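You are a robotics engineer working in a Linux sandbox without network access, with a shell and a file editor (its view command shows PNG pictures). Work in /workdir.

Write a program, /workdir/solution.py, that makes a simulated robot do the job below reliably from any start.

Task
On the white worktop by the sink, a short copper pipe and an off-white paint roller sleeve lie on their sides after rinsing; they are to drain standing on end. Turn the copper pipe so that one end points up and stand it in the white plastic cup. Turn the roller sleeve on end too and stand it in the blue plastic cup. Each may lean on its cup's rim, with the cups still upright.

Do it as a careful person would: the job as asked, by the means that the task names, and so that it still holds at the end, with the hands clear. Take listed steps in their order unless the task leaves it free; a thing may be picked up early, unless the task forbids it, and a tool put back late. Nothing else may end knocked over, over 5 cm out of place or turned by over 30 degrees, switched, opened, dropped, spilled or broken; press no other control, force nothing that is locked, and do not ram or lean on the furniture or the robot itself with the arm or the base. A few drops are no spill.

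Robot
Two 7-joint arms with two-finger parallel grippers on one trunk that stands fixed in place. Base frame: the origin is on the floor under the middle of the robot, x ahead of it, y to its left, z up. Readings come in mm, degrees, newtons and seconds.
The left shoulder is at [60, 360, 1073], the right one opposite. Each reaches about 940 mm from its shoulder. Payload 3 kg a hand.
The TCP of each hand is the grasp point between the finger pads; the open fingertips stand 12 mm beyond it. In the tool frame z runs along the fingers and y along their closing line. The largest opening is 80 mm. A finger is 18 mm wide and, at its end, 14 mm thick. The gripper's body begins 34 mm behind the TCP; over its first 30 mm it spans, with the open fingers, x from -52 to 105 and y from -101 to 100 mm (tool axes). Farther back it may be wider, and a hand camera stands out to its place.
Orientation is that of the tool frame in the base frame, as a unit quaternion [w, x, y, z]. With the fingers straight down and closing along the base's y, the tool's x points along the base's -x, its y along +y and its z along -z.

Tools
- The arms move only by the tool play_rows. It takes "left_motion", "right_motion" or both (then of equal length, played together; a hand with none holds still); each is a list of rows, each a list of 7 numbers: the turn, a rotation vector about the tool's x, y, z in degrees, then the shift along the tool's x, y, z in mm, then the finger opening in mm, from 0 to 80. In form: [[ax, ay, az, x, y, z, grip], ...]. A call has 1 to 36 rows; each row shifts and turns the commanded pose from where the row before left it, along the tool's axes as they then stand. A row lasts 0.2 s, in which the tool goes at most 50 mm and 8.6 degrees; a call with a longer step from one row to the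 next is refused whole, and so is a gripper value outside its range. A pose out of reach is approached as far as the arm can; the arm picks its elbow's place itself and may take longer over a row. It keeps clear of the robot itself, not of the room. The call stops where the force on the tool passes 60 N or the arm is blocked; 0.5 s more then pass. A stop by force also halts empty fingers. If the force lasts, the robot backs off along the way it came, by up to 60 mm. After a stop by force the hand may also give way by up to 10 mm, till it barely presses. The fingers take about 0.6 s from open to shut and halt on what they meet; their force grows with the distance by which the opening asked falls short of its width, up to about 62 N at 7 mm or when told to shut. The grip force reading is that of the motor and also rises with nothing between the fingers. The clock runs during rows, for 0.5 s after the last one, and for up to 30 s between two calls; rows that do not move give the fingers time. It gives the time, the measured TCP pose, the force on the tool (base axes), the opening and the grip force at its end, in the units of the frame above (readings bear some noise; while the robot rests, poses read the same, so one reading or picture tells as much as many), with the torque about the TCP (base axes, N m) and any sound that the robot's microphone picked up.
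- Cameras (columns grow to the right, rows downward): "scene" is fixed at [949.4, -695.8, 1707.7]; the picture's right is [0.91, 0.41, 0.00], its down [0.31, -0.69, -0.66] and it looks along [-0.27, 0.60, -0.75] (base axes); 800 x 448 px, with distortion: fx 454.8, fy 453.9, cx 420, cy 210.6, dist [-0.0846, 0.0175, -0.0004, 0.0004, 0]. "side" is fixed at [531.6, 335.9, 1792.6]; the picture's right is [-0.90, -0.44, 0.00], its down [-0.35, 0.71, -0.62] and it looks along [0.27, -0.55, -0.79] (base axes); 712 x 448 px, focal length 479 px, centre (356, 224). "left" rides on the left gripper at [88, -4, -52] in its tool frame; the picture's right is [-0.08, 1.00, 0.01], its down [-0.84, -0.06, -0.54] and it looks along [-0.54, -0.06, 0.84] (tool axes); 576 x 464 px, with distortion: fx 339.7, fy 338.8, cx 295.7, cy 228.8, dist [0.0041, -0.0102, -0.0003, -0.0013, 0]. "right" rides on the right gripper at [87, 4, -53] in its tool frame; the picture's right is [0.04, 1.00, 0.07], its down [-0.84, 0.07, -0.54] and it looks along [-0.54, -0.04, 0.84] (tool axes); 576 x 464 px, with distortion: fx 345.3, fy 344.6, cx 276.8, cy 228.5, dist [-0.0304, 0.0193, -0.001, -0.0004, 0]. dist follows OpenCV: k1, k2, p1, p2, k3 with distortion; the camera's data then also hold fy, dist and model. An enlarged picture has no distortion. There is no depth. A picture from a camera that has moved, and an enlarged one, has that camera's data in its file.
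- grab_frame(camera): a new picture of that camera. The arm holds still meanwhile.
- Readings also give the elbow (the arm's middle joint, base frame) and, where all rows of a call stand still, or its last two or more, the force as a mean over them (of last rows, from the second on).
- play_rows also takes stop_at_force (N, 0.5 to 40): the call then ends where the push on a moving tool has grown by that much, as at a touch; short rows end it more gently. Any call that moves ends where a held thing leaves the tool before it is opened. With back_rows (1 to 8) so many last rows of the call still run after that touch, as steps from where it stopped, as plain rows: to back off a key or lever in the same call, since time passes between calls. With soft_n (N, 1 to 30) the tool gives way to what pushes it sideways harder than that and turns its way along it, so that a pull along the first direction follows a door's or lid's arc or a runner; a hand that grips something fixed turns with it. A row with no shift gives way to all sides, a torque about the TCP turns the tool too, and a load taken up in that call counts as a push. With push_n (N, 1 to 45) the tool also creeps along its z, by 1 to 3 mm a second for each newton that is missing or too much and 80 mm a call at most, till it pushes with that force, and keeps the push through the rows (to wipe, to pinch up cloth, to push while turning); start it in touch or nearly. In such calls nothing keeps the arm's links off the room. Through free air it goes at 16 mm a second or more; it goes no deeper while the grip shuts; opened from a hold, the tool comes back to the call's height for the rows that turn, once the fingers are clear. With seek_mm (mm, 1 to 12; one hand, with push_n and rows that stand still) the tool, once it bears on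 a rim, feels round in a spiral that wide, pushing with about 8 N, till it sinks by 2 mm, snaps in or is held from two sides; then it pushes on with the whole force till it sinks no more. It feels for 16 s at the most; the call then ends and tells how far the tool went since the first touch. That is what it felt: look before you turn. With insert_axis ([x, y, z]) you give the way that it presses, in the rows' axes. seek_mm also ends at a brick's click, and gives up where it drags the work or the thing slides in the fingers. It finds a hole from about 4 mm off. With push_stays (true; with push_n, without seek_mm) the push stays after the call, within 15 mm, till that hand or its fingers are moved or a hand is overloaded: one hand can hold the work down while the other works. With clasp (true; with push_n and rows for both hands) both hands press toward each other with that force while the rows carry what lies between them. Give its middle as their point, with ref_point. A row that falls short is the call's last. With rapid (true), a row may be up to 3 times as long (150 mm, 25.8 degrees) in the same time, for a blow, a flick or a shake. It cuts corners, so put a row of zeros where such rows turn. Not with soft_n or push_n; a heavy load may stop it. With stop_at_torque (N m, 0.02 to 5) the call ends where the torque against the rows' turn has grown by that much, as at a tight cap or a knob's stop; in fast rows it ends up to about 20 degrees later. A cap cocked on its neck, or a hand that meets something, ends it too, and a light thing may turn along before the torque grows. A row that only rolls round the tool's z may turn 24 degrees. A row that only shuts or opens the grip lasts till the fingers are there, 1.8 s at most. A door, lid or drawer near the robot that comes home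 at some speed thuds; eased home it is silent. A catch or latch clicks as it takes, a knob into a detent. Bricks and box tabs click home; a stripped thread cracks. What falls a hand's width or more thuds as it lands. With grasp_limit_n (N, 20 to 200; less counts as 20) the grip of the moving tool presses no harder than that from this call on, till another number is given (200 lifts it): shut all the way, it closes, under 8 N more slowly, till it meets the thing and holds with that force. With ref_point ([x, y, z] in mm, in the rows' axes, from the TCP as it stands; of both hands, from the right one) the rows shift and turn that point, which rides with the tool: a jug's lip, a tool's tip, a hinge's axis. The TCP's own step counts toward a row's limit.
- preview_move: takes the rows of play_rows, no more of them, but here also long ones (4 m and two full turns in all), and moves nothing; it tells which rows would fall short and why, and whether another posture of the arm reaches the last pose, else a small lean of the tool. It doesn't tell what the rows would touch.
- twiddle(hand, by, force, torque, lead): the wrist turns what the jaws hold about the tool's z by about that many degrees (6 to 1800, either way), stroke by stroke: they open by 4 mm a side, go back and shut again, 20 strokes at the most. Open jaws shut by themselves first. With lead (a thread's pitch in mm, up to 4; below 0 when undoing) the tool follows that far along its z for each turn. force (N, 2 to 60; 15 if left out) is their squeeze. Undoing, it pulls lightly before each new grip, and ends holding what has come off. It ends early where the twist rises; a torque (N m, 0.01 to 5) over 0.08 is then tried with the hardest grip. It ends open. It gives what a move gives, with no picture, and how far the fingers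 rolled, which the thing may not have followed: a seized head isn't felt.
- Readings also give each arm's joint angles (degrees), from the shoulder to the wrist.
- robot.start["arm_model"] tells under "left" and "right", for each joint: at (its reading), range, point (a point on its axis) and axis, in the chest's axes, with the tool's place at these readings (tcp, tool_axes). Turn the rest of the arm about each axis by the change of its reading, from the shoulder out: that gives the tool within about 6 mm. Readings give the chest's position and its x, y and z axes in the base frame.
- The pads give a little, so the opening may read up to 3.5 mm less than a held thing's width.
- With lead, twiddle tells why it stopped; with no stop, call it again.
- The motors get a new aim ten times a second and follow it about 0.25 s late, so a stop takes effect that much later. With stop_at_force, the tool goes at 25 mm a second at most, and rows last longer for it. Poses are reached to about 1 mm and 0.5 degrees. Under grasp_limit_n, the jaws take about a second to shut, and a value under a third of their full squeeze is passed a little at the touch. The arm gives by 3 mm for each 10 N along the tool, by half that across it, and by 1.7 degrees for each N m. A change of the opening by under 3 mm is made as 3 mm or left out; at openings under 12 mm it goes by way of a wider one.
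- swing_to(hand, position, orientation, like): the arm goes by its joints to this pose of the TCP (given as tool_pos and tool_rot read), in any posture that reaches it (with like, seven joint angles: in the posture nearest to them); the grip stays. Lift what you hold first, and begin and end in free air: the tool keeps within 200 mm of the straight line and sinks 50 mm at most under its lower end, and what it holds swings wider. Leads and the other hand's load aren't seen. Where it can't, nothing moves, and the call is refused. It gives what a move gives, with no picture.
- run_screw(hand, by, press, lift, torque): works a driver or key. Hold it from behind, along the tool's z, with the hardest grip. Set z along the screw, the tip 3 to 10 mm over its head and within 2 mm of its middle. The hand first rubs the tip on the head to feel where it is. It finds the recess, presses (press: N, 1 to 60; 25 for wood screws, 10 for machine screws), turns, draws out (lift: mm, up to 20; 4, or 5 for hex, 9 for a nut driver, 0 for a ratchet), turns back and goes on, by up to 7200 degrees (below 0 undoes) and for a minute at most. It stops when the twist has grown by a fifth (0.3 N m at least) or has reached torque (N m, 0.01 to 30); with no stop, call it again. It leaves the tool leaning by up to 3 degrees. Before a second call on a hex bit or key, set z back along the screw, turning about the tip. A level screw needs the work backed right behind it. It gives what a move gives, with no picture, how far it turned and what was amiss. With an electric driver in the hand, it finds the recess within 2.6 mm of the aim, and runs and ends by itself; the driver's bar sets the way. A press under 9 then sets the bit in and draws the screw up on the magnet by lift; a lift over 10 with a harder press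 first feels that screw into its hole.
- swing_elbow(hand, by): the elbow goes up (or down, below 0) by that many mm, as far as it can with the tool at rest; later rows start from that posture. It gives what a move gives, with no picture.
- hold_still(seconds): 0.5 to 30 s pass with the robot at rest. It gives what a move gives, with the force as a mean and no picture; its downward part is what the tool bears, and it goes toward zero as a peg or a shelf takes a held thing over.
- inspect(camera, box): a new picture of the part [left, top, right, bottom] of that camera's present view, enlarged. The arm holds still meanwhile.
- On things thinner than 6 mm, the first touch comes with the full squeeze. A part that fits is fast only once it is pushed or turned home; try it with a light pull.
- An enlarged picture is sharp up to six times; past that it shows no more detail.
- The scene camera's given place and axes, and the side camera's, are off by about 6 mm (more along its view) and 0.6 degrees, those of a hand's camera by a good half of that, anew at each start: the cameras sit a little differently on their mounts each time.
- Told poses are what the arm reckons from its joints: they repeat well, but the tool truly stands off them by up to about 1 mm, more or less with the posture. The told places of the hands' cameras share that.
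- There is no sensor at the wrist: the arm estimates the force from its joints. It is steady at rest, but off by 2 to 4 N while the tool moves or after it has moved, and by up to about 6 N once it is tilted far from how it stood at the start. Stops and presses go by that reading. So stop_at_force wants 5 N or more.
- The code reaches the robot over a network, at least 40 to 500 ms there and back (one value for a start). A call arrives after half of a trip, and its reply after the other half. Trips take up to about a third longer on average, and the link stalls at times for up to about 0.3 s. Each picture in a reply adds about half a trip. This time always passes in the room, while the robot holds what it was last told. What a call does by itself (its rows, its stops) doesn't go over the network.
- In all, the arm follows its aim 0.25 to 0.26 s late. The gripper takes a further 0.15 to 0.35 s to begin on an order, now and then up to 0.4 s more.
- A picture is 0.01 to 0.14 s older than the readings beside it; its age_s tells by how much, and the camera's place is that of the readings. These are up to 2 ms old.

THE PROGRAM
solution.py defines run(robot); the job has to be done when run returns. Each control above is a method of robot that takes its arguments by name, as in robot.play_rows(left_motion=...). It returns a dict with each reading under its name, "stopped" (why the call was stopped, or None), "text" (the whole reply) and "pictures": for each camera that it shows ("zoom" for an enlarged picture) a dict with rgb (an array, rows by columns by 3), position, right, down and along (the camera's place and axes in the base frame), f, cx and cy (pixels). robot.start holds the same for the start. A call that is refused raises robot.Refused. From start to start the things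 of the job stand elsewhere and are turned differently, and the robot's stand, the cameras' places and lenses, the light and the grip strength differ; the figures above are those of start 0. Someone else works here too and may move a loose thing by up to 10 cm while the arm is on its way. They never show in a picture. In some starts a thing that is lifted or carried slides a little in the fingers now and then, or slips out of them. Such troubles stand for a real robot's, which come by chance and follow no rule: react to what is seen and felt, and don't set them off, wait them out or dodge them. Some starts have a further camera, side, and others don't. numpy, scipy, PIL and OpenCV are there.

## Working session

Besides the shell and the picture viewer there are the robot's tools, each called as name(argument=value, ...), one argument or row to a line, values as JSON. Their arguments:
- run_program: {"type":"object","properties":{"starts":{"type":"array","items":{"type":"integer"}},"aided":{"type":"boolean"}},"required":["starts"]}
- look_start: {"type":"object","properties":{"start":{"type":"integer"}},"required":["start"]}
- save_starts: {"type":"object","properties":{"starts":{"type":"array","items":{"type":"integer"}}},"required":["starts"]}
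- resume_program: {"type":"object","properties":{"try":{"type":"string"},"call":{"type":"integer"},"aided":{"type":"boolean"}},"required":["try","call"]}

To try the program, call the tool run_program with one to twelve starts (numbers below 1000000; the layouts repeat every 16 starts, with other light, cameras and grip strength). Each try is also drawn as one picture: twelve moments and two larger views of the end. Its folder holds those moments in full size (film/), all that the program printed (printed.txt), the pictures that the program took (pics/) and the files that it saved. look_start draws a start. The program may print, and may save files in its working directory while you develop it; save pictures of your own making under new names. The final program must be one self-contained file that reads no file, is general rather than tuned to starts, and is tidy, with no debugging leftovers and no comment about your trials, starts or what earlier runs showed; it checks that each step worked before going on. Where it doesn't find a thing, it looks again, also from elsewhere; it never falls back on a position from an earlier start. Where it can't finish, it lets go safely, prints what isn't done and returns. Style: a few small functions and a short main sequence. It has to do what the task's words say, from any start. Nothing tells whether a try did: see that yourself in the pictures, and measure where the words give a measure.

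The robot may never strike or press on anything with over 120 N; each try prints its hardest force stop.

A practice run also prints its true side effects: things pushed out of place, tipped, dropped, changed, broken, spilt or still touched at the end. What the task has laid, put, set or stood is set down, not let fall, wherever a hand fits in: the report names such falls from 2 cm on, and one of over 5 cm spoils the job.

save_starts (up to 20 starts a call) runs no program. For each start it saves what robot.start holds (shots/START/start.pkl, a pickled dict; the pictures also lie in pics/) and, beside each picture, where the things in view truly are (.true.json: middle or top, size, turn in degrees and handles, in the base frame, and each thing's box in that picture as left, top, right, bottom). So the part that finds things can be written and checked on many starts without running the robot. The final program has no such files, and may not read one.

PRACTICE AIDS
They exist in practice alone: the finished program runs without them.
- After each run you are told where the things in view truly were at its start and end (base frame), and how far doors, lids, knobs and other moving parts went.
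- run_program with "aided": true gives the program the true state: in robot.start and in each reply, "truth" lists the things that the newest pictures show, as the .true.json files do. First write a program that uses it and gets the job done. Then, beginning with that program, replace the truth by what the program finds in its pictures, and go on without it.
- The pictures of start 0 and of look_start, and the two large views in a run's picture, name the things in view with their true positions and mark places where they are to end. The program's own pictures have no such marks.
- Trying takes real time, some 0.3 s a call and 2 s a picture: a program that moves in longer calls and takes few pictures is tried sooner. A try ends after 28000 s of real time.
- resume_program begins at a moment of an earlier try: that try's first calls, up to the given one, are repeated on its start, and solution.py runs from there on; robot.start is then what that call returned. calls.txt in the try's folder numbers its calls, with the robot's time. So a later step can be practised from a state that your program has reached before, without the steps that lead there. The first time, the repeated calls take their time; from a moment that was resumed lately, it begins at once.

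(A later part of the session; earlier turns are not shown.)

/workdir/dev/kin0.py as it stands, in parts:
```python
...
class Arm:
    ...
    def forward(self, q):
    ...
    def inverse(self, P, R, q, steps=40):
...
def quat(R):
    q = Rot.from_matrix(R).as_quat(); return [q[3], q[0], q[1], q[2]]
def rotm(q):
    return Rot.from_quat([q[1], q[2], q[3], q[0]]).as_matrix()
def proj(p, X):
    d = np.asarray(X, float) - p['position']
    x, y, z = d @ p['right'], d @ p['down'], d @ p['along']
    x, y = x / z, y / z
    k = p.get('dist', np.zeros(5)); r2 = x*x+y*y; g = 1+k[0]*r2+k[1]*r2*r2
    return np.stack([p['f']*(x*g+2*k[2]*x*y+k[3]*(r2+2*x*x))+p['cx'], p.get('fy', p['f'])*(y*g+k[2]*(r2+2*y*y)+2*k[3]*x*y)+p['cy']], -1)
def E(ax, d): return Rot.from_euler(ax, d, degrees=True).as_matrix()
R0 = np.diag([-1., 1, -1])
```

```bash
cd /workdir && cat > dev/plan0.py <<'EOF'
from collections import namedtuple
UP = np.array([0.0, 0.0, 1.0])
Kind = namedtuple("Kind", "name length radii")
Thing = namedtuple("Thing", "kind centre axis")
PIPE = Kind("copper ferrule pipe", 120, (13, 13))
SLEEVE = Kind("mini roller sleeve", 100, (15.5, 15.5))
WHITE_CUP = Kind("white mixing cup", 70, (26, 35.5))
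BLUE_CUP = Kind("blue mixing cup", 70, (26, 35.5))
TIN = Kind("open soap paste tin", 30, (40.5, 40.5))

def unit(v): return v / np.linalg.norm(v, axis=-1, keepdims=True)

def block(low, high, radius):
    """Balls (x, y, z, radius) that fill a box."""
    spans = [np.linspace(a + radius, b - radius, 1 + int(np.ceil((b - a - 2 * radius) / (1.7 * radius)))) for a, b in zip(low, high)]
    return [(x, y, z, radius + 1) for x in spans[0] for y in spans[1] for z in spans[2]]

def hand_balls(arm, opening):
    lens, gaze = arm.lens, arm.gaze
    balls = [(0, s * (opening / 2 + y), z, r) for s in (-1, 1) for y, z, r in ((7, 1, 13), (14, -14, 13), (17, -30, 15))]
    balls += block((-20, -102, -112), (20, 102, -37), 11) + block((-52, -16, -86), (-20, 16, -49), 8)
    balls += [(*(lens - 16 * gaze), 21), (60, 0, -82, 12)]
    balls += [(0, 0, z, 50) for z in (-140, -180, -220, -255)] + [(0, y, -135, 35) for y in (-70, 70)]
    return np.array(balls, float)

def body(arm, q, opening, load=()):
    tcp, R, points, axes = arm.forward(q)
    hand = np.vstack([hand_balls(arm, opening), *load])
    elbow, wrist = points[:, 3], points[:, 4]
    fore, side = arm.sign * axes[:, 4], arm.sign * axes[:, 5]
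    links = [(elbow + d * axes[:, 3], 75) for d in (-45, 45)] + [((elbow + points[:, 1]) / 2, 80)]
    links += [(wrist - d * fore + s * side, r) for d, s, r in ((330, 0, 72), (260, 0, 70), (200, 25, 62), (130, 70, 50), (70, 80, 52), (0, 65, 62), (0, 0, 62))]
    centres = np.concatenate([tcp[:, None] + hand[:, :3] @ R.transpose(0, 2, 1), np.stack([c for c, _ in links], 1)], 1)
    return centres, np.append(hand[:, 3], [r for _, r in links])

def make_arm(s, side):
    a = Arm(s, side); p = s['pictures'][side]; R = rotm(s[side + '_tool_rot'])
    a.lens = R.T @ (p['position'] - s[side + '_tool_pos']); a.gaze = R.T @ p['along']
    a.sign = 1 if side == 'right' else -1
    return a

def clearance(centres, radii, top, posts):
    height = centres[..., 2] - top
    gap = (height - radii)[:, 6:].min(1) + 5
    for x, y, radius, tall in posts:
        aside = np.maximum(np.hypot(centres[..., 0] - x, centres[..., 1] - y) - radius, 0)
        gap = np.minimum(gap, (np.hypot(aside, np.maximum(height - tall, 0)) - radii).min(1))
    return gap

def posts_of(t, top):
    r = t.kind.radii[1]
    pts = t.centre + np.linspace(-.5, .5, 7)[:, None] * t.kind.length * t.axis
    return [(x, y, r, z - top + r * np.hypot(*t.axis[:2])) for x, y, z in pts]

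def postures(arm, P, R):
    """Many ways to reach each pose."""
    rel = P - arm.points[0]
    heading = arm.sign * np.arctan2(rel[:, 1], rel[:, 0])
    seeds = np.radians([(-0.4 * swing, 45, swing, 70, 0, 60, roll) for swing in (-45, 0, 45) for roll in (-160, -45, 70)])
    index = np.repeat(np.arange(len(P)), len(seeds))
    q = np.tile(seeds, (len(P), 1)); q[:, 0] += heading[index]
    q, miss = arm.inverse(P[index], R[index], q)
    good = miss < 2e-3
    return q[good], index[good]

def best_pose(arm, P, R, lift, opening, top, posts):
    q, index = postures(arm, P, R)
    if not len(q): return -np.inf, None, None, None, None
    gap, ease, ok = 30, np.inf, True
    q0 = q
    for h in np.linspace(0, 1, 4):
        q, miss = arm.inverse(P[index] + h * lift * UP, R[index], q, 10)
        gap = np.minimum(gap, clearance(*body(arm, q, opening), top, posts))
        ease = np.minimum(ease, np.degrees(np.minimum(q - arm.low, arm.high - q).min(1)))
        ok &= miss < 2e-3
    d = np.degrees(q)
    score = gap - 0.8 * np.maximum(20 - ease, 0) - 0.15 * np.maximum(60 - d[:, 3], 0) - 0.03 * abs(d[:, 2]) - 0.02 * abs(d[:, 4])
    score[~ok] = -np.inf
    i = score.argmax()
    return score[i], q[i], P[index[i]], R[index[i]], gap[i]

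def grasp_pose(rod, end, tilt, top):
    u, t = end * rod.axis, np.radians(tilt)
    z, x = np.sin(t) * u - np.cos(t) * UP, np.cos(t) * u + np.sin(t) * UP
    below = min(rod.kind.length - 14, 95)
    P = rod.centre + (rod.kind.length / 2 - below) * u
    return np.array([P[0], P[1], top + 17]), np.stack([x, np.cross(z, x), z], 1)

def place_poses(arm, tip, along, spot):
    """Tool poses that hold the rod upright with its tip at the spot"""
    upright = Rot.align_vectors([-UP, [1, 0, 0]], [along, UP], [np.inf, 1])[0]
    rel = spot - arm.points[0]
    R = (Rot.from_euler('z', np.arctan2(rel[1], rel[0]) + np.radians(np.arange(-72, 73, 8))) * upright).as_matrix()
    return spot - R @ tip, R

def plan(arms, rod, cup, top, others):
    posts = sum((posts_of(t, top) for t in others), [])
    best = None
    for arm in arms:
        for tilt in (30, 35, 40, 45, 50):
            P, R = grasp_pose(rod, 1, tilt, top)
            tip, along = R.T @ (rod.centre + rod.axis * rod.kind.length / 2 - P), R.T @ rod.axis
            pl = best_pose(arm, *place_poses(arm, tip, along, np.array([*cup.centre[:2], top + 4])), 95, 60, top, posts)
            for end in (1, -1):
                P, R = grasp_pose(rod, end, tilt, top)
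                pk = best_pose(arm, P[None], R[None], 110, 56, top, posts + posts_of(cup, top))
                sc = min(pk[0], pl[0]) + 0.2 * (pk[0] + pl[0]) - 0.7 * abs(tilt - 40)
                if best is None or sc > best[0]: best = (sc, arm, tilt, end, pk, pl)
    return best

def things_from(truth):
    out = {}
    for t in truth:
        for k in (PIPE, SLEEVE, WHITE_CUP, BLUE_CUP, TIN):
            if k.name == t['name']:
                y = np.radians(t['yaw'])
                out[k] = Thing(k, np.array(t['centre']), np.array([np.cos(y), np.sin(y), 0]) if k in (PIPE, SLEEVE) else UP)
    return out
EOF
cat > dev/t3.py <<'EOF'
import sys,json,glob
exec(open('dev/kin0.py').read()); exec(open('dev/plan0.py').read())
np.set_printoptions(precision=0, suppress=True, linewidth=170)
for i in range(16):
    s=pickle.load(open(f'shots/{i}/start.pkl','rb'))
    T=things_from([t for f in glob.glob(f'shots/{i}/pics/*.true.json') for t in json.load(open(f))['things']])
    top=T[PIPE].centre[2]-13
    arms=[make_arm(s,h) for h in ('left','right')]
    for rod,cup in ((PIPE,WHITE_CUP),(SLEEVE,BLUE_CUP)):
        t0=time.time()
        sc,arm,tilt,end,pk,pl=plan(arms,T[rod],T[cup],top,[t for k,t in T.items() if k not in (rod,cup)])
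        if np.isfinite(sc): print(i,rod.name[:4],arm.side[0],tilt,'pick %.0f gap %.0f'%(pk[0],pk[4]),np.degrees(pk[1]),'place %.0f gap %.0f'%(pl[0],pl[4]),np.degrees(pl[1]),'%.1fs'%(time.time()-t0))
        else: print(i,rod.name,'NONE')
        T[rod]=Thing(rod,np.array([*T[cup].centre[:2],top+5+rod.length/2]),UP)
import cv2
log=pickle.load(open('runs/003_start0/log.pkl','rb')); s=pickle.load(open('shots/0/start.pkl','rb'))
ims=[]
for i,c in ((13,'scene'),(11,'scene'),(0,'side'),(10,'scene')):
    s=pickle.load(open(f'shots/{i}/start.pkl','rb'));p=s['pictures'][c]; im=p['rgb'][:,:,::-1].copy()
    for h in ('left','right'):
        a=make_arm(s,h); C,r=body(a,a.zero,80)
        for X,rr in zip(C[0],r):
            d=(X-p['position'])@p['along']
            if d>50: cv2.circle(im,tuple(proj(p,X).astype(int).tolist()),int(rr*p['f']/d),(0,0,255) if h=='left' else (255,0,0),1)
    ims.append(cv2.resize(im,(800,448)))
cv2.imwrite('pics/a.png',np.vstack([np.hstack(ims[:2]),np.hstack(ims[2:])]))
EOF
python3 dev/t3.py
```

```text
0 copp r 40 pick 27 gap 28 [-2. 32. 13. 85. 38. 58. 86.] place 28 gap 30 [ 1. 54.  2. 51. -3. 25.  1.] 1.0s
0 mini l 40 pick 28 gap 28 [  28.   10.   -1.  128.   -3.    2. -176.] place 30 gap 30 [27. 47. -8. 65. -7. 19. 16.] 1.2s
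1 copp l 40 pick 27 gap 28 [  47.   23.   -4.  102.  -47.   31. -105.] place 30 gap 30 [34. 37. -0. 80.  0. 13. -0.] 1.3s
1 mini l 40 pick 27 gap 28 [-5. 33. 16. 80. 25. 91. 55.] place 29 gap 30 [20. 54.  2. 52. -2. 24.  1.] 1.1s
2 copp r 40 pick 28 gap 28 [  40.    9.  -16.  129.   -6.    2. -170.] place 27 gap 30 [15. 61.  2. 39. -3. 30.  1.] 0.9s
2 mini r 40 pick 13 gap 14 [  44.   42.   -3.   72.  -38.   41. -114.] place 29 gap 30 [ 39.  18.  -7. 112.  17.   0. -14.] 1.3s
3 copp r 40 pick 16 gap 28 [-74. -42.  29. 166.  75.  47.  82.] place 29 gap 30 [-35.  16.  -9. 115.  21.  -1. -17.] 1.0s
3 mini r 40 pick 28 gap 28 [ 18.  33. -10.  79. -21.  99. -41.] place 29 gap 30 [ -58.   -3.    5.  127.   57.   67. -115.] 1.0s
4 copp r 30 pick 26 gap 27 [ 33.  18.  -5. 101. -31.  67. -72.] place 29 gap 30 [  -4.   43.   -1.   62.   63.   78. -100.] 1.1s
4 mini l 40 pick 27 gap 28 [  9.  20.  14. 104.  45.  42.  93.] place 30 gap 30 [26. 43.  1. 71. -1. 16.  1.] 1.2s
5 copp r 30 pick 24 gap 25 [ 21.  32.  -3.  80. -31.  67. -86.] place 30 gap 30 [ 25.  37.  -3.  84.  16.  -2. -14.] 1.1s
5 mini l 40 pick 27 gap 28 [  32.   13.   -1.  116.  -51.   22. -109.] place 23 gap 27 [ 11.  58.  16.  43.  23.  41. -50.] 1.1s
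6 copp r 40 pick 14 gap 28 [-50. -44.  27. 169.  75.  42.  88.] place 29 gap 30 [ -32.    1.    5.  121.   56.   67. -113.] 1.0s
6 mini r 40 pick 27 gap 28 [  8. -17.  -6. 152. -68.  22. -91.] place 29 gap 30 [ -25.   34.    5.   76.   51.   70. -100.] 1.2s
7 copp r 40 pick 28 gap 28 [  10.   15.   19.  122.   -9.    5. -177.] place 28 gap 30 [16. 54.  2. 51. -3. 25.  1.] 1.0s
7 mini l 40 pick 27 gap 28 [  2.   7.  17. 123.  54.  27.  97.] place 30 gap 30 [ 5. 37. -1. 81.  1. 12. -1.] 1.1s
8 copp r 40 pick 26 gap 28 [ 38.  14. -25. 116.  62.  32.  96.] place 30 gap 30 [ 38.  22.  -5. 105.   9.   3.  -7.] 1.3s
8 mini l 40 pick 27 gap 28 [ 34.   2. -11. 129. -57.  34. -87.] place 29 gap 30 [ 16.  44.  -1.  64.  51.  45. -73.] 1.3s
9 copp r 40 pick 27 gap 28 [  26.   13.   -4.  119.  -49.   15. -117.] place 29 gap 30 [ 21.  17.  -8. 113.  16.   1. -13.] 1.2s
9 mini r 40 pick 27 gap 28 [ 53.  44.  -7.  65. -37.  72. -83.] place 30 gap 30 [32. 37. -1. 81.  1. 11. -1.] 1.4s
10 copp r 30 pick 28 gap 28 [ 27.  28.  -3.  88. -32.  61. -88.] place 30 gap 30 [ 17.  44.  -4.  73.  13.   3. -10.] 1.1s
10 mini l 30 pick 17 gap 18 [ 2. 27. 12. 88. 25. 75. 69.] place 21 gap 23 [   9.   31.    9.   83.   59.   71. -107.] 1.5s
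11 copp r 40 pick 27 gap 28 [-42.  -5.   8. 134.  43.  69.  55.] place 29 gap 30 [-37.  12.   0. 116.  53.   3. -55.] 1.0s
11 mini r 40 pick 28 gap 28 [  9.  45. -11.  57.  -1. 118. -14.] place 30 gap 30 [-6. 32. -2. 91.  5.  7. -4.] 1.0s
12 copp r 40 pick 27 gap 28 [ -30.   17.   50.  125.  -17.    5. -181.] place 30 gap 30 [11. 40.  1. 74. -1. 15.  1.] 1.0s
12 mini l 40 pick 27 gap 28 [ 0. 26. 14. 93. 40. 55. 85.] place 29 gap 30 [25. 54.  2. 52. -2. 24.  1.] 1.2s
13 copp r 40 pick 28 gap 28 [  5.  43.  17.  60.   2. 116.  21.] place 30 gap 30 [-1. 50.  2. 58. -2. 22.  1.] 1.1s
13 mini l 40 pick 27 gap 28 [ 38.   9.  -3. 119. -55.  35. -91.] place 30 gap 30 [31. 38. -1. 80.  1. 12. -1.] 1.3s
14 copp r 40 pick 7 gap 8 [ 34.  22.  -6. 102. -48.  38. -97.] place 30 gap 30 [11. 31. -2. 91.  3.  8. -2.] 1.0s
14 mini r 40 pick 25 gap 28 [ 47.  56.  -7.  43. -34.  86. -81.] place 28 gap 30 [21. 57.  1. 48. -2. 25.  1.] 1.0s
15 copp r 40 pick 28 gap 28 [   6.   23.   -0.  108.   -6.    9. -173.] place 30 gap 30 [ 2. 47.  1. 64. -2. 19.  1.] 0.9s
15 mini r 40 pick 26 gap 28 [ -27.   38.   59.  108.  -45.   17. -172.] place 30 gap 30 [20. 47.  1. 65. -1. 18.  1.] 1.2s
```

View /workdir/pics/a.png

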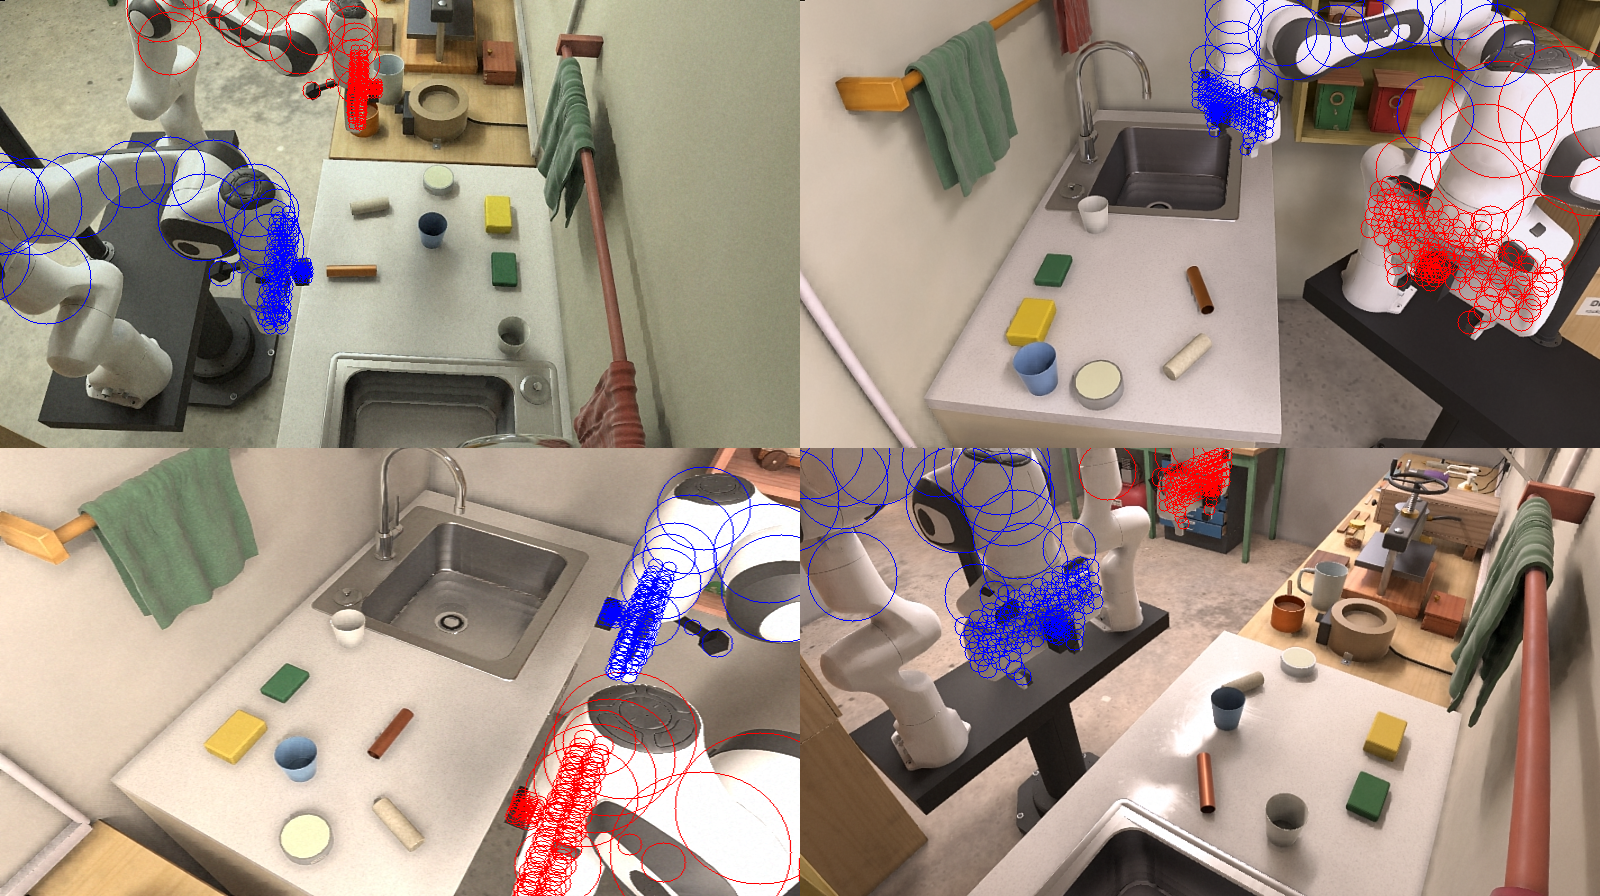

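```bash
cd /workdir && python3 - <<'EOF'
s=open('dev/plan0.py').read()
s=s.replace("- 0.03 * abs(d[:, 2]) - 0.02 * abs(d[:, 4])","- 0.03 * abs(d[:, 2]) - 0.04 * abs(d[:, 4]) - np.maximum(d[:, 3] - 145, 0) - 0.2 * np.maximum(d[:, 0] - 30, 0)")
open('dev/plan0.py','w').write(s)
EOF
cat > dev/aided0.py <<'EOF'

def rows_to(P0, R0_, P, R, grip, step=25):
    turn = Rot.from_matrix(R0_.T @ R).as_rotvec()
    n = int(max(np.linalg.norm(P - P0) / step, np.degrees(np.linalg.norm(turn)) / 6)) + 1
    rows = []
    for i in range(n):
        Ri = R0_ @ Rot.from_rotvec(turn * i / n).as_matrix()
        rows.append([*np.degrees(turn / n), *(Ri.T @ (P - P0) / n), grip])
    return np.array(rows).tolist()

def run(robot):
    np.set_printoptions(precision=1, suppress=True, linewidth=200)
    s = robot.start
    st = dict(s); log = []; raw = {}
    def note(r):
        tr = r.get('truth') or []
        for t in (tr['things'] if isinstance(tr, dict) else tr): raw[t['name']] = t
    note(s)
    def call(name, **k):
        r = getattr(robot, name)(**k)
        if 't' in r: st.update(r)
        if r['stopped']: print('   stopped:', r['stopped'])
        for l in r['text'].split('\n'):
            if not l.startswith(('left', 'right', 'chest', 't:', 'taken')): print('   text:', l)
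        return r
    def look(tag, *cams):
        pics = {}
        for c in cams:
            r = call('grab_frame', camera=c); note(r); pics[c] = r['pictures'][c]
        log.append(dict(tag=tag, pics=pics, truth=dict(raw), state={k: v for k, v in st.items() if k not in ('pictures', 'truth')}))
    def pose(a): return np.array(st[a.side + '_tool_pos']), rotm(st[a.side + '_tool_rot'])
    def joints(a): return np.radians(st[a.side + '_joint angles'])
    def swing(a, q):
        q0 = joints(a); n = int(abs(q - q0).max() / np.radians(100)) + 1
        for i in range(1, n + 1):
            qi = q0 + (q - q0) * i / n
            P, R, _, _ = a.forward(qi); t0 = st['t']
            call('swing_to', hand=a.side, position=P[0].tolist(), orientation=quat(R[0]), like=np.degrees(qi).tolist())
            print('   swing', round(st['t'] - t0, 1), P[0], np.degrees(joints(a) - qi))
    def move(a, P, R, grip, step=25, **k):
        r = call('play_rows', **{a.side + '_motion': rows_to(*pose(a), P, R, grip, step)}, **k)
        print('   move', pose(a)[0] - P, st[a.side + '_force'], st[a.side + '_gripper_width'], st[a.side + '_finger_force'])
        return r
    arms = [make_arm(s, h) for h in ('left', 'right')]
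    log.append(dict(tag='start', pics=s['pictures'], truth=dict(raw), state={k: v for k, v in st.items() if k not in ('pictures', 'truth')}))
    T = things_from(raw.values()); top = T[PIPE].centre[2] - 13
    W = (T[PIPE].centre + T[BLUE_CUP].centre) / 2
    PARK = np.radians([0, -35, 0, 140, 0, 75, 0])
    def park(a):
        if abs(joints(a) - PARK).max() > .1: swing(a, PARK)
    arms.sort(key=lambda a: np.linalg.norm(a.points[0] - W))
    a = arms[0]; park(arms[1])
    h = np.degrees(np.arctan2(*(W - a.points[0])[1::-1]))
    for d in (-35, 35):
        R = E('z', h + d) @ R0
        P = W + 150 * R[:, 0]; P[2] = top + 300
        sc, q, *_ = best_pose(a, P[None], R[None], 0, 80, top, [])
        swing(a, q); look('survey', a.side)
    for rod, cup in ((PIPE, WHITE_CUP), (SLEEVE, BLUE_CUP)):
        for attempt in range(3):
            T = things_from(raw.values())
            if rod is SLEEVE: T[PIPE] = Thing(PIPE, T[PIPE].centre, UP)
            others = [t for k, t in T.items() if k not in (rod, cup)]
            sc, a, tilt, end, pk, pl = plan(arms, T[rod], T[cup], top, others)
            print(rod.name, a.side, tilt, pk[0], pl[0], np.degrees(pk[1]), np.degrees(pl[1]))
            for b in arms:
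                if b is not a: park(b)
            swing(a, pk[1]); look('pregrasp', a.side, 'scene')
            if np.linalg.norm(raw[rod.name]['centre'] - T[rod].centre) > 3: print('MOVED at pregrasp'); continue
            P, R = pk[2], pk[3]
            move(a, P + 10 * UP, R, 56); look('low', a.side)
            if np.linalg.norm(raw[rod.name]['centre'] - T[rod].centre) > 3:
                print('MOVED at low'); move(a, P + 110 * UP, R, 56); continue
            move(a, P - 12 * UP, R, 56, 1.2, stop_at_force=6)
            print('   touch at', pose(a)[0][2] - top, 'tilt', tilt)
            move(a, P, R, 56)
            call('play_rows', **{a.side + '_motion': [[0, 0, 0, 0, 0, 0, 0]] * 3})
            print('   grip', st[a.side + '_gripper_width'], st[a.side + '_finger_force'])
            def held(tag):
                p, r = pose(a); t = raw[rod.name]
                print('   held', tag, r.T @ (t['centre'] - p), t['size'], t['yaw'], t['tilt'], t['foot_top_z'], 'cup', raw[cup.name]['centre'], st[a.side + '_gripper_width'])
            look('gripped', a.side); held('gripped')
            u = end * T[rod].axis
            tip, along = R.T @ (T[rod].centre + u * rod.length / 2 - P), R.T @ u
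            move(a, P + 110 * UP, R, 0); look('lifted', a.side, 'scene'); held('lifted')
            if st[a.side + '_gripper_width'] < 15: move(a, P + 110 * UP, R, 80); continue
            posts = sum((posts_of(t, top) for t in others), [])
            for _ in range(2):
                c = np.array(raw[cup.name]['centre'])
                pl = best_pose(a, *place_poses(a, tip, along, np.array([*c[:2], top + 4])), 95, 60, top, posts)
                swing(a, pl[1]); look('hover', a.side, 'scene'); held('hover')
                if np.linalg.norm(raw[cup.name]['centre'] - c) < 3: break
                print('CUP MOVED')
            P, R = pl[2], pl[3]
            if st[a.side + '_gripper_width'] < 15: move(a, P + 110 * UP, R, 80); continue
            move(a, P + 72 * UP, R, 0); look('rim', a.side); held('rim')
            move(a, P + 20 * UP, R, 0, 5, stop_at_force=7)
            move(a, P - 10 * UP, R, 0, 1.2, stop_at_force=6); look('down', a.side); held('down')
            call('play_rows', **{a.side + '_motion': [[0, 0, 0, 0, 0, 0, 60]] * 3})
            look('open', a.side); held('open')
            move(a, P + 110 * UP - 40 * R[:, 2], R, 80); look('after', a.side, 'scene'); held('after')
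            break
    park(a); look('end', a.side, 'scene')
    pickle.dump(log, open('log.pkl', 'wb'))
EOF
cat dev/kin0.py dev/plan0.py dev/aided0.py > solution.py
```

```text
(no output)
```

run_program(
  starts=[0],
  aided=true,
)

```text
start 0: the program crashed; ended at 37 s after 25 calls; force stops 0; side effects: copper pipe is still touched; picture: runs/004_start0/film.png
truly, at the start (base frame, mm): copper ferrule pipe middle [774.0, -121.0, 926.0], turned -96.0 degrees; white mixing cup middle [975.0, -325.0, 948.0], turned -171.0 degrees; mini roller sleeve middle [677.0, 48.0, 928.0], turned -26.0 degrees; blue mixing cup middle [883.0, 19.0, 948.0], turned -109.0 degrees; open soap paste tin middle [796.0, 136.0, 928.0], turned 148.0 degrees
truly, at the end (base frame, mm): copper ferrule pipe middle [826.0, -90.0, 1036.0], turned -98.0 degrees; white mixing cup middle [975.0, -325.0, 948.0], turned -171.0 degrees; mini roller sleeve middle [677.0, 48.0, 928.0], turned -26.0 degrees; blue mixing cup middle [883.0, 19.0, 948.0], turned -109.0 degrees; green scouring pad middle [1024.0, -146.0, 923.0]; yellow sponge middle [1024.0, 14.0, 930.0]; open soap paste tin middle [796.0, 136.0, 928.0], turned 148.0 degrees; copper hide glue kettle middle [657.0, 462.0, 893.0], turned 104.0 degrees; green hand towel middle [1087.0, -105.0, 1329.0], its own corners [[1088.0, -227.0, 1223.0], [1114.0, 0.0, 1225.0], [1082.0, 6.0, 1219.0], [1066.0, -214.0, 1221.0]], 8% lying open; plug middle [1054.0, -453.0, 929.0], turned -94.0 degrees; hide glue heater switch middle [772.0, 445.0, 891.0], turned to 0.0 degrees (shut 0.0, open 90.0)
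truly, parts that move: hide glue heater switch turns from 0 (shut) to 90 (open) degrees: 0 at the start, 0 to 0 on the way, 0 at the end
. ] [-0.6  0.   1.2  0.  -0.8  0.1  0.2]
   swing 3.6 [ 746.6 -176.6 1213. ] [-2.6  0.5  5.5 -0.9 -3.4  0.5  1.2]
copper ferrule pipe right 40 26.47342935012303 28.432934701839063 [-1.7 32.  13.1 85.  37.9 58.4 85.9] [ 1.1 54.2  2.1 50.7 -2.7 25.2  1.2]
   swing 4.1 [ 768.2 -145.3 1124.4] [ 0.2  0.1 -0.5 -0.2  0.3  0.5 -0.1]
   swing 2.5 [ 770.3 -155.8 1040. ] [-0.1  0.1  0.2 -0.2 -0.3  0.2  0.3]
   move [ 1.  -0.5  3.5] [0.1, -2.1, 6.0] 56.1 0.9
MOVED at low
   move [ 0.7  0.3 -4.2] [-0.4, 0.1, 0.2] 55.9 0.0
copper ferrule pipe right 40 26.65739921389005 28.432934701839056 [-0.3 43.9 16.5 67.2 30.7 60.  95. ] [ 1.1 54.2  2.1 50.7 -2.7 25.2  1.2]
   swing 2.5 [ 821.1 -123.7 1040. ] [ 0.9 -0.1 -1.5 -0.1  1.   0.4 -0.2]
   move [ 0.2  0.3 -0.2] [-2.9, -1.6, 0.2] 55.9 0.0
   stopped: stopped in row 15 (right hand): the force on the tool changed by as much as was asked; the commanded pose now lies on the row's line, as far along as the tool got
   text: stopped in row 15 (right hand): the force on the tool changed by as much as was asked; the commanded pose now lies on the row's line, as far along as the tool got
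   move [-0.2  0.8 10.5] [-0.9, -1.6, 1.6] 55.9 0.0
   touch at 15.5 tilt 40
   move [ 0.4 -0.4 -0.3] [-1.9, -1.3, 0.7] 55.9 0.0
   grip 25.8 61.9
   held gripped [24.6 -0.1 25.5] [120.0, 26.0, 26.0] -98.0 0 [913.0, 939.0] cup [975.0, -325.0, 948.0] 25.8
   move [-0.  -0.6 -0.9] [-0.9, 0.1, -1.0] 25.8 61.9
   held lifted [24.5  0.1 24.7] [120.0, 26.0, 26.0] -98.0 1 [1023.0, 1049.0] cup [975.0, -325.0, 948.0] 25.8
Traceback (most recent call last):
  File "solution.py", line 259, in run
    swing(a, pl[1]); look('hover', a.side, 'scene'); held('hover')
    ~~~~~^^^^^^^^^^
  File "solution.py", line 206, in swing
    call('swing_to', hand=a.side, position=P[0].tolist(), orientation=quat(R[0]), like=np.degrees(qi).tolist())
    ~~~~^^^^^^^^^^^^^^^^^^^^^^^^^^^^^^^^^^^^^^^^^^^^^^^^^^^^^^^^^^^^^^^^^^^^^^^^^^^^^^^^^^^^^^^^^^^^^^^^^^^^^^^
  File "solution.py", line 188, in call
    r = getattr(robot, name)(**k)
Refused: it found no way there; nothing moved
```

```bash
cd /workdir && tail -4 runs/004_start0/calls.txt; cat dev/kin0.py dev/plan0.py > solution.py; cat >> solution.py <<'EOF'
def run(robot):
    np.set_printoptions(precision=1, suppress=True, linewidth=200)
    print(list(robot.start))
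    R = E('y', -50) @ R0
    for P in ([975, -325, 1107], [975, -325, 1130], [945, -325, 1107], [975, -325, 1160], [915, -325, 1107], [915, -325, 1140], [850, -325, 1140]):
        try:
            r = robot.swing_to(hand='right', position=P, orientation=quat(R), like=[1, 54, 2, 51, -3, 25, 1])
            print(P, r['right_tool_pos'], r['right_joint angles'], r['t'], r['stopped']); break
        except robot.Refused as e: print(P, e)
    for P in ([945, -325, 1107], [960, -325, 1107], [975, -325, 1130], [975, -325, 1107], [850, -325, 1040], [850, -325, 1020]):
        try:
            r = robot.swing_to(hand='right', position=P, orientation=quat(R), like=[1, 54, 2, 51, -3, 25, 1])
            print(P, r['right_tool_pos'], r['right_joint angles'], r['t'], r['stopped'])
        except robot.Refused as e: print(P, e)
EOF
```

```text
21 33.2 s grab_frame
22 35.3 s play_rows
23 35.7 s grab_frame
24 36.2 s grab_frame
```

resume_program(
  try="004_start0",
  call=24,
)

```text
start 0: the program ran to its end; ended at 41 s after 13 calls; force stops 0; side effects: copper pipe is still touched; picture: runs/005_start0/film.png
truly, at the start (base frame, mm): copper ferrule pipe middle [774.0, -121.0, 926.0], turned -96.0 degrees; white mixing cup middle [975.0, -325.0, 948.0], turned -171.0 degrees; mini roller sleeve middle [677.0, 48.0, 928.0], turned -26.0 degrees; blue mixing cup middle [883.0, 19.0, 948.0], turned -109.0 degrees; open soap paste tin middle [796.0, 136.0, 928.0], turned 148.0 degrees
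truly, at the end (base frame, mm): copper ferrule pipe middle [826.0, -90.0, 1036.0], turned -98.0 degrees; white mixing cup middle [975.0, -325.0, 948.0], turned -171.0 degrees; mini roller sleeve middle [677.0, 48.0, 928.0], turned -26.0 degrees; blue mixing cup middle [883.0, 19.0, 948.0], turned -109.0 degrees; green scouring pad middle [1024.0, -146.0, 923.0]; yellow sponge middle [1024.0, 14.0, 930.0]; open soap paste tin middle [796.0, 136.0, 928.0], turned 148.0 degrees; copper hide glue kettle middle [657.0, 462.0, 893.0], turned 104.0 degrees; green hand towel middle [1087.0, -105.0, 1329.0], its own corners [[1088.0, -227.0, 1223.0], [1114.0, 0.0, 1225.0], [1082.0, 6.0, 1219.0], [1066.0, -214.0, 1221.0]], 8% lying open; plug middle [1054.0, -453.0, 929.0], turned -94.0 degrees; hide glue heater switch middle [772.0, 445.0, 891.0], turned to 0.0 degrees (shut 0.0, open 90.0)
truly, parts that move: hide glue heater switch turns from 0 (shut) to 90 (open) degrees: 0 at the start, 0 to 0 on the way, 0 at the end
['stopped', 'text', 't', 'left_tool_pos', 'left_tool_rot', 'left_force', 'left_wrist_torque', 'left_gripper_width', 'left_finger_force', 'left_joint angles', 'left_elbow', 'right_tool_pos', 'right_tool_rot', 'right_force', 'right_wrist_torque', 'right_gripper_width', 'right_finger_force', 'right_joint angles', 'right_elbow', 'chest position', 'chest axes', 'taken', 'pictures', 'arm_model']
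[975, -325, 1107] it found no way there; nothing moved
[975, -325, 1130] it found no way there; nothing moved
[945, -325, 1107] it found no way there; nothing moved
[975, -325, 1160] it found no way there; nothing moved
[915, -325, 1107] it found no way there; nothing moved
[915, -325, 1140] it found no way there; nothing moved
[850, -325, 1140] it found no way there; nothing moved
[945, -325, 1107] it found no way there; nothing moved
[960, -325, 1107] it found no way there; nothing moved
[975, -325, 1130] it found no way there; nothing moved
[975, -325, 1107] it found no way there; nothing moved
[850, -325, 1040] it found no way there; nothing moved
[850, -325, 1020] it found no way there; nothing moved
```

```bash
cd /workdir && cat dev/kin0.py dev/plan0.py > solution.py; sed -n '1,11p' dev/aided0.py >> solution.py; cat >> solution.py <<'EOF'
def run(robot):
    np.set_printoptions(precision=1, suppress=True, linewidth=200)
    st = dict(robot.start)
    Rg = E('y', -50) @ R0
    def sw(tag, P, R, **k):
        try:
            r = robot.swing_to(hand='right', position=list(map(float, P)), orientation=quat(R), **k); st.update(r)
            print(tag, r['right_tool_pos'], r['right_joint angles'], r['t'], r['stopped']); return True
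        except robot.Refused as e: print(tag, P, e)
    def pose(): return np.array(st['right_tool_pos']), rotm(st['right_tool_rot'])
    for i in range(4):
        P, R = pose()
        a = sw('tiny', P + [0, -5, 0], R, like=st['right_joint angles'])
        if sw('goal', [850, -325, 1140], Rg, like=[1, 40, 2, 75, -3, 15, 1]): break
        P, R = pose()
        st.update(robot.play_rows(right_motion=rows_to(P, R, P + 30 * UP, R, 0)))
    for P in ([945, -325, 1107], [975, -325, 1107], [850, -325, 1060], [850, -325, 1040], [850, -325, 1020]):
        sw('next', P, Rg, like=[1, 54, 2, 51, -3, 25, 1])
EOF
```

```text
(no output)
```

resume_program(
  try="004_start0",
  call=24,
)

```text
start 0: the program crashed; ended at 37 s after 0 calls; force stops 0; side effects: copper pipe is still touched; picture: runs/006_start0/film.png
truly, at the start (base frame, mm): copper ferrule pipe middle [774.0, -121.0, 926.0], turned -96.0 degrees; white mixing cup middle [975.0, -325.0, 948.0], turned -171.0 degrees; mini roller sleeve middle [677.0, 48.0, 928.0], turned -26.0 degrees; blue mixing cup middle [883.0, 19.0, 948.0], turned -109.0 degrees; open soap paste tin middle [796.0, 136.0, 928.0], turned 148.0 degrees
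truly, at the end (base frame, mm): copper ferrule pipe middle [826.0, -90.0, 1036.0], turned -98.0 degrees; white mixing cup middle [975.0, -325.0, 948.0], turned -171.0 degrees; mini roller sleeve middle [677.0, 48.0, 928.0], turned -26.0 degrees; blue mixing cup middle [883.0, 19.0, 948.0], turned -109.0 degrees; green scouring pad middle [1024.0, -146.0, 923.0]; yellow sponge middle [1024.0, 14.0, 930.0]; open soap paste tin middle [796.0, 136.0, 928.0], turned 148.0 degrees; copper hide glue kettle middle [657.0, 462.0, 893.0], turned 104.0 degrees; green hand towel middle [1087.0, -105.0, 1329.0], its own corners [[1088.0, -227.0, 1223.0], [1114.0, 0.0, 1225.0], [1082.0, 6.0, 1219.0], [1066.0, -214.0, 1221.0]], 8% lying open; plug middle [1054.0, -453.0, 929.0], turned -94.0 degrees; hide glue heater switch middle [772.0, 445.0, 891.0], turned to 0.0 degrees (shut 0.0, open 90.0)
truly, parts that move: hide glue heater switch turns from 0 (shut) to 90 (open) degrees: 0 at the start, 0 to 0 on the way, 0 at the end
Traceback (most recent call last):
  File "solution.py", line 180
    def run(robot):
    ^^^
IndentationError: expected an indented block after function definition on line 179
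```

View /workdir/runs/004_start0/film.png

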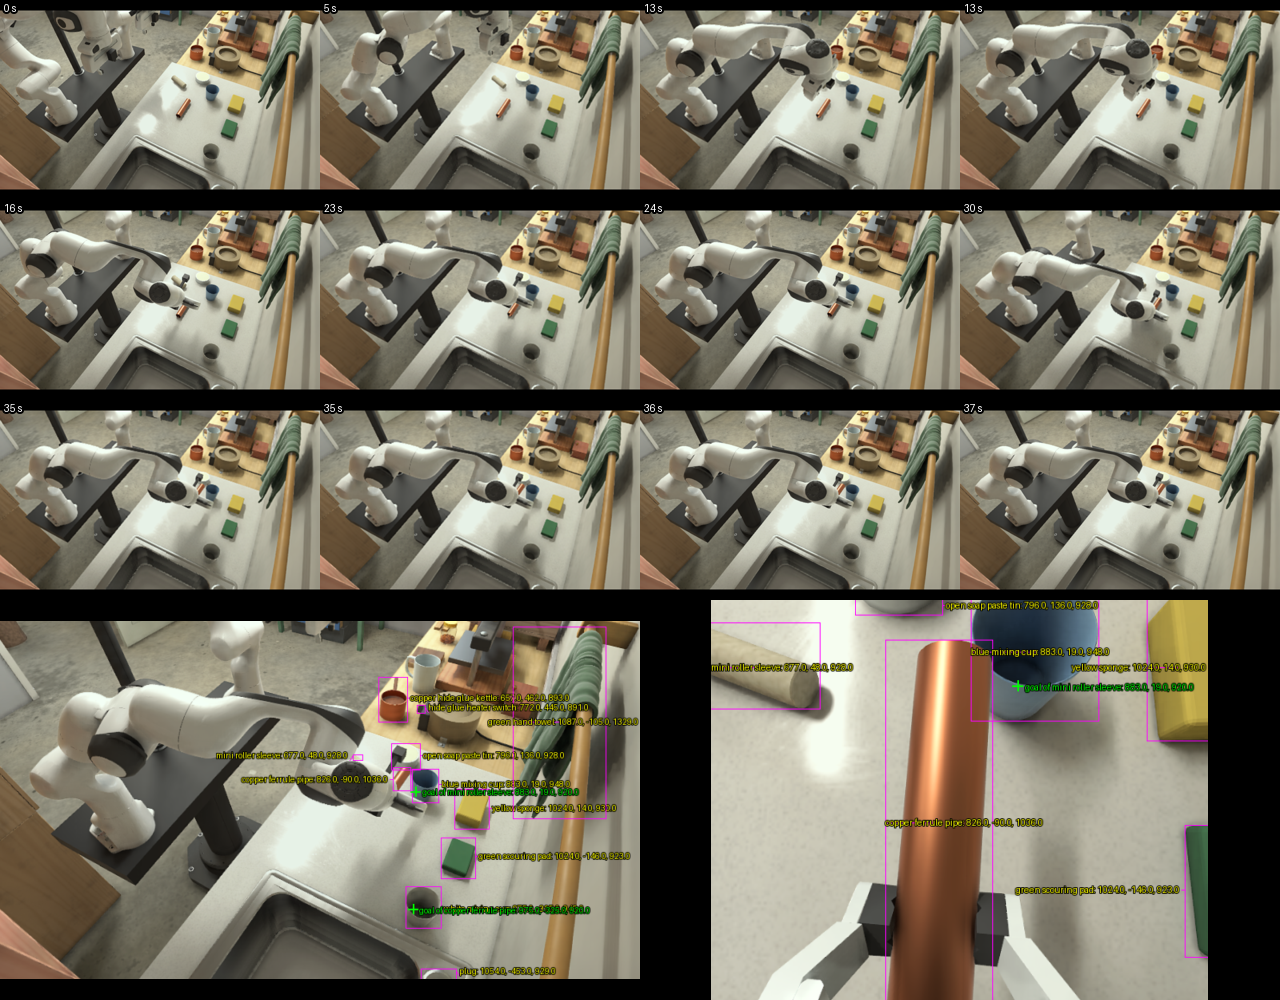

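```bash
cd /workdir && sed -i '179d' solution.py && python3 -m py_compile solution.py
```

```text
(no output)
```

resume_program(
  try="004_start0",
  call=24,
)

```text
start 0: the program ran to its end; ended at 49 s after 17 calls; force stops 0; side effects: copper pipe is still touched; picture: runs/007_start0/film.png
truly, at the start (base frame, mm): copper ferrule pipe middle [774.0, -121.0, 926.0], turned -96.0 degrees; white mixing cup middle [975.0, -325.0, 948.0], turned -171.0 degrees; mini roller sleeve middle [677.0, 48.0, 928.0], turned -26.0 degrees; blue mixing cup middle [883.0, 19.0, 948.0], turned -109.0 degrees; open soap paste tin middle [796.0, 136.0, 928.0], turned 148.0 degrees
truly, at the end (base frame, mm): copper ferrule pipe middle [825.0, -109.0, 1155.0], turned -98.0 degrees; white mixing cup middle [975.0, -325.0, 948.0], turned -171.0 degrees; mini roller sleeve middle [677.0, 48.0, 928.0], turned -26.0 degrees; blue mixing cup middle [883.0, 19.0, 948.0], turned -109.0 degrees; green scouring pad middle [1024.0, -146.0, 923.0]; green hand towel middle [1087.0, -105.0, 1329.0], its own corners [[1088.0, -227.0, 1223.0], [1114.0, 0.0, 1225.0], [1082.0, 6.0, 1219.0], [1066.0, -214.0, 1221.0]], 8% lying open; yellow sponge middle [1024.0, 14.0, 930.0]; open soap paste tin middle [796.0, 136.0, 928.0], turned 148.0 degrees; copper hide glue kettle middle [657.0, 462.0, 893.0], turned 104.0 degrees; hide glue heater switch middle [772.0, 445.0, 891.0], turned to 0.0 degrees (shut 0.0, open 90.0)
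truly, parts that move: hide glue heater switch turns from 0 (shut) to 90 (open) degrees: 0 at the start, 0 to 0 on the way, 0 at the end
tiny [822.0, -129.2, 1040.3] [0.3, 43.7, 14.6, 67.1, 32.4, 60.8, 94.3] 37.4 None
goal [850, -325, 1140] it found no way there; nothing moved
tiny [821.7, -134.2, 1070.7] [0.1, 42.4, 14.4, 64.9, 31.9, 64.0, 96.1] 40.1 None
goal [850, -325, 1140] it found no way there; nothing moved
tiny [820.9, -138.3, 1099.7] [-0.1, 41.6, 14.1, 62.3, 31.5, 67.1, 97.8] 42.8 None
goal [850, -325, 1140] it found no way there; nothing moved
tiny [821.0, -143.2, 1129.7] [-0.2, 41.4, 13.9, 58.4, 30.9, 70.8, 99.8] 45.4 None
goal [850, -325, 1140] it found no way there; nothing moved
next [945, -325, 1107] it found no way there; nothing moved
next [975, -325, 1107] it found no way there; nothing moved
next [850, -325, 1060] it found no way there; nothing moved
next [850, -325, 1040] it found no way there; nothing moved
next [850, -325, 1020] it found no way there; nothing moved
```

```bash
cd /workdir && cat dev/kin0.py dev/plan0.py > solution.py; sed -n '1,10p' dev/aided0.py >> solution.py; cat >> solution.py <<'EOF'
def run(robot):
    np.set_printoptions(precision=1, suppress=True, linewidth=200)
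    st = dict(robot.start)
    A = Arm(st, 'right')
    def sw(tag, P, R, **k):
        try:
            r = robot.swing_to(hand='right', position=list(map(float, P)), orientation=quat(R), **k); st.update(r)
            print(tag, r['right_tool_pos'], r['right_joint angles'], r['t'], r['stopped']); return True
        except robot.Refused as e: print(tag, P, e)
    def pose(): return np.array(st['right_tool_pos']), rotm(st['right_tool_rot'])
    P, R = pose()
    sw('shift', P + [-50, -150, 50], R, like=st['right_joint angles'])
    P, R = pose()
    sw('yaw', P, E('z', 50) @ R, like=st['right_joint angles'])
    sw('yaw', P, R, like=st['right_joint angles'])
    q0 = np.radians(st['right_joint angles']); q1 = np.radians([1, 54, 2, 51, -3, 25, 1])
    at = 0
    for _ in range(3):
        for f in (1, .6, .4, .25, .15, .08):
            t = min(1, at + f)
            q = q0 + (q1 - q0) * t; P, R, _, _ = A.forward(q)
            if sw(f'to {t:.2f}', P[0], R[0], like=np.degrees(q).tolist()): at = t; break
        if at == 1: break
EOF
python3 -m py_compile solution.py
```

```text
(no output)
```

resume_program(
  try="004_start0",
  call=24,
)

```text
start 0: the program ran to its end; ended at 44 s after 6 calls; force stops 0; side effects: copper pipe is still touched; picture: runs/008_start0/film.png
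truly, at the start (base frame, mm): copper ferrule pipe middle [774.0, -121.0, 926.0], turned -96.0 degrees; white mixing cup middle [975.0, -325.0, 948.0], turned -171.0 degrees; mini roller sleeve middle [677.0, 48.0, 928.0], turned -26.0 degrees; blue mixing cup middle [883.0, 19.0, 948.0], turned -109.0 degrees; open soap paste tin middle [796.0, 136.0, 928.0], turned 148.0 degrees
truly, at the end (base frame, mm): copper ferrule pipe middle [975.0, -327.0, 1072.0], turned 117.0 degrees; white mixing cup middle [975.0, -325.0, 948.0], turned -171.0 degrees; mini roller sleeve middle [677.0, 48.0, 928.0], turned -26.0 degrees; blue mixing cup middle [883.0, 19.0, 948.0], turned -109.0 degrees; plug middle [1054.0, -453.0, 929.0], turned -94.0 degrees; green scouring pad middle [1024.0, -146.0, 923.0]; tap spout middle [977.0, -644.0, 1185.0], turned to 0.0 degrees (shut 0.0, open 60.0); green hand towel middle [1087.0, -105.0, 1329.0], its own corners [[1088.0, -227.0, 1223.0], [1114.0, 0.0, 1225.0], [1082.0, 6.0, 1219.0], [1066.0, -214.0, 1221.0]], 8% lying open; copper hide glue kettle middle [657.0, 462.0, 893.0], turned 104.0 degrees; yellow sponge middle [1024.0, 14.0, 930.0]; tap lever middle [1052.0, -708.0, 985.0], turned to -0.0 degrees (shut 0.0, open 40.0); hide glue heater switch middle [772.0, 445.0, 891.0], turned to 0.0 degrees (shut 0.0, open 90.0)
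truly, parts that move: hide glue heater switch turns from 0 (shut) to 90 (open) degrees: 0 at the start, 0 to 0 on the way, 0 at the end; tap spout turns from 0 (shut) to 60 (open) degrees: 0 at the start, 0 to 0 on the way, 0 at the end; tap lever turns from 0 (shut) to 40 (open) degrees: -0 at the start, -0 to -0 on the way, -0 at the end
shift [771.4, -274.3, 1090.3] [-6.6, 27.9, 5.8, 82.7, 39.9, 69.9, 82.5] 37.9 None
yaw [ 771.4 -274.3 1090.3] it found no way there; nothing moved
yaw [771.6, -274.3, 1090.8] [-6.7, 28.0, 5.8, 82.6, 39.9, 70.1, 82.5] 39.3 None
to 1.00 [ 970.9 -326.6 1107.1] it found no way there; nothing moved
to 0.60 [908.3, -334.6, 1078.1] [-2.7, 43.5, 4.6, 63.9, 13.0, 42.7, 34.4] 42.2 None
to 1.00 [971.1, -326.5, 1107.1] [0.4, 54.0, 3.1, 51.1, -4.2, 24.8, 1.4] 44.1 None
```

```bash
cd /workdir && python3 - <<'EOF'
s=open('dev/aided0.py').read()
s=s.replace("n = int(abs(q - q0).max() / np.radians(100)) + 1","n = int(abs(q - q0).max() / np.radians(120 if st[a.side + '_gripper_width'] > 45 else 50)) + 1")
s=s.replace("""            move(a, P + 10 * UP, R, 56); look('low', a.side)
""","""            move(a, P + 38 * UP, R, 56); look('mid', a.side)
            if np.linalg.norm(raw[rod.name]['centre'] - T[rod].centre) > 3:
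                print('MOVED at mid'); move(a, P + 110 * UP, R, 56); continue
            move(a, P + 10 * UP, R, 56); look('low', a.side)
""")
s=s.replace("            print('   swing', round(st['t'] - t0, 1), P[0], np.degrees(joints(a) - qi))\n","            if abs(joints(a) - qi).max() > .1: print('   swing', round(st['t'] - t0, 1), P[0], np.degrees(joints(a) - qi))\n")
s=s.replace("        print('   move', pose(a)[0] - P,","        if np.linalg.norm(pose(a)[0] - P) > 3 and step > 2: print('   move', pose(a)[0] - P,")
s=s.replace("if r['stopped']: print(","if r['stopped'] and 'as much as' not in r['stopped']: print(").replace("'t:', 'taken')","'t:', 'taken', 'stopped')")
s=s.replace("def run(robot):\n","""def run(robot):
    import contextlib, traceback
    log = []
    with open('out.txt', 'w') as f, contextlib.redirect_stdout(f):
        try: main(robot, log)
        except Exception: print(traceback.format_exc()[-900:])
    pickle.dump(log, open('log.pkl', 'wb'))

def main(robot, log):
""").replace("st = dict(s); log = []; raw","st = dict(s); raw")
s=s.replace("    park(a); look('end', a.side, 'scene')\n    pickle.dump(log, open('log.pkl', 'wb'))\n","    park(a); look('end', a.side, 'scene')\n")
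s=s.replace("look('gripped', a.side); held('gripped')","pass")
open('dev/aided0.py','w').write(s)
EOF
cat dev/kin0.py dev/plan0.py dev/aided0.py > solution.py; python3 -m py_compile solution.py
```

```text
(no output)
```

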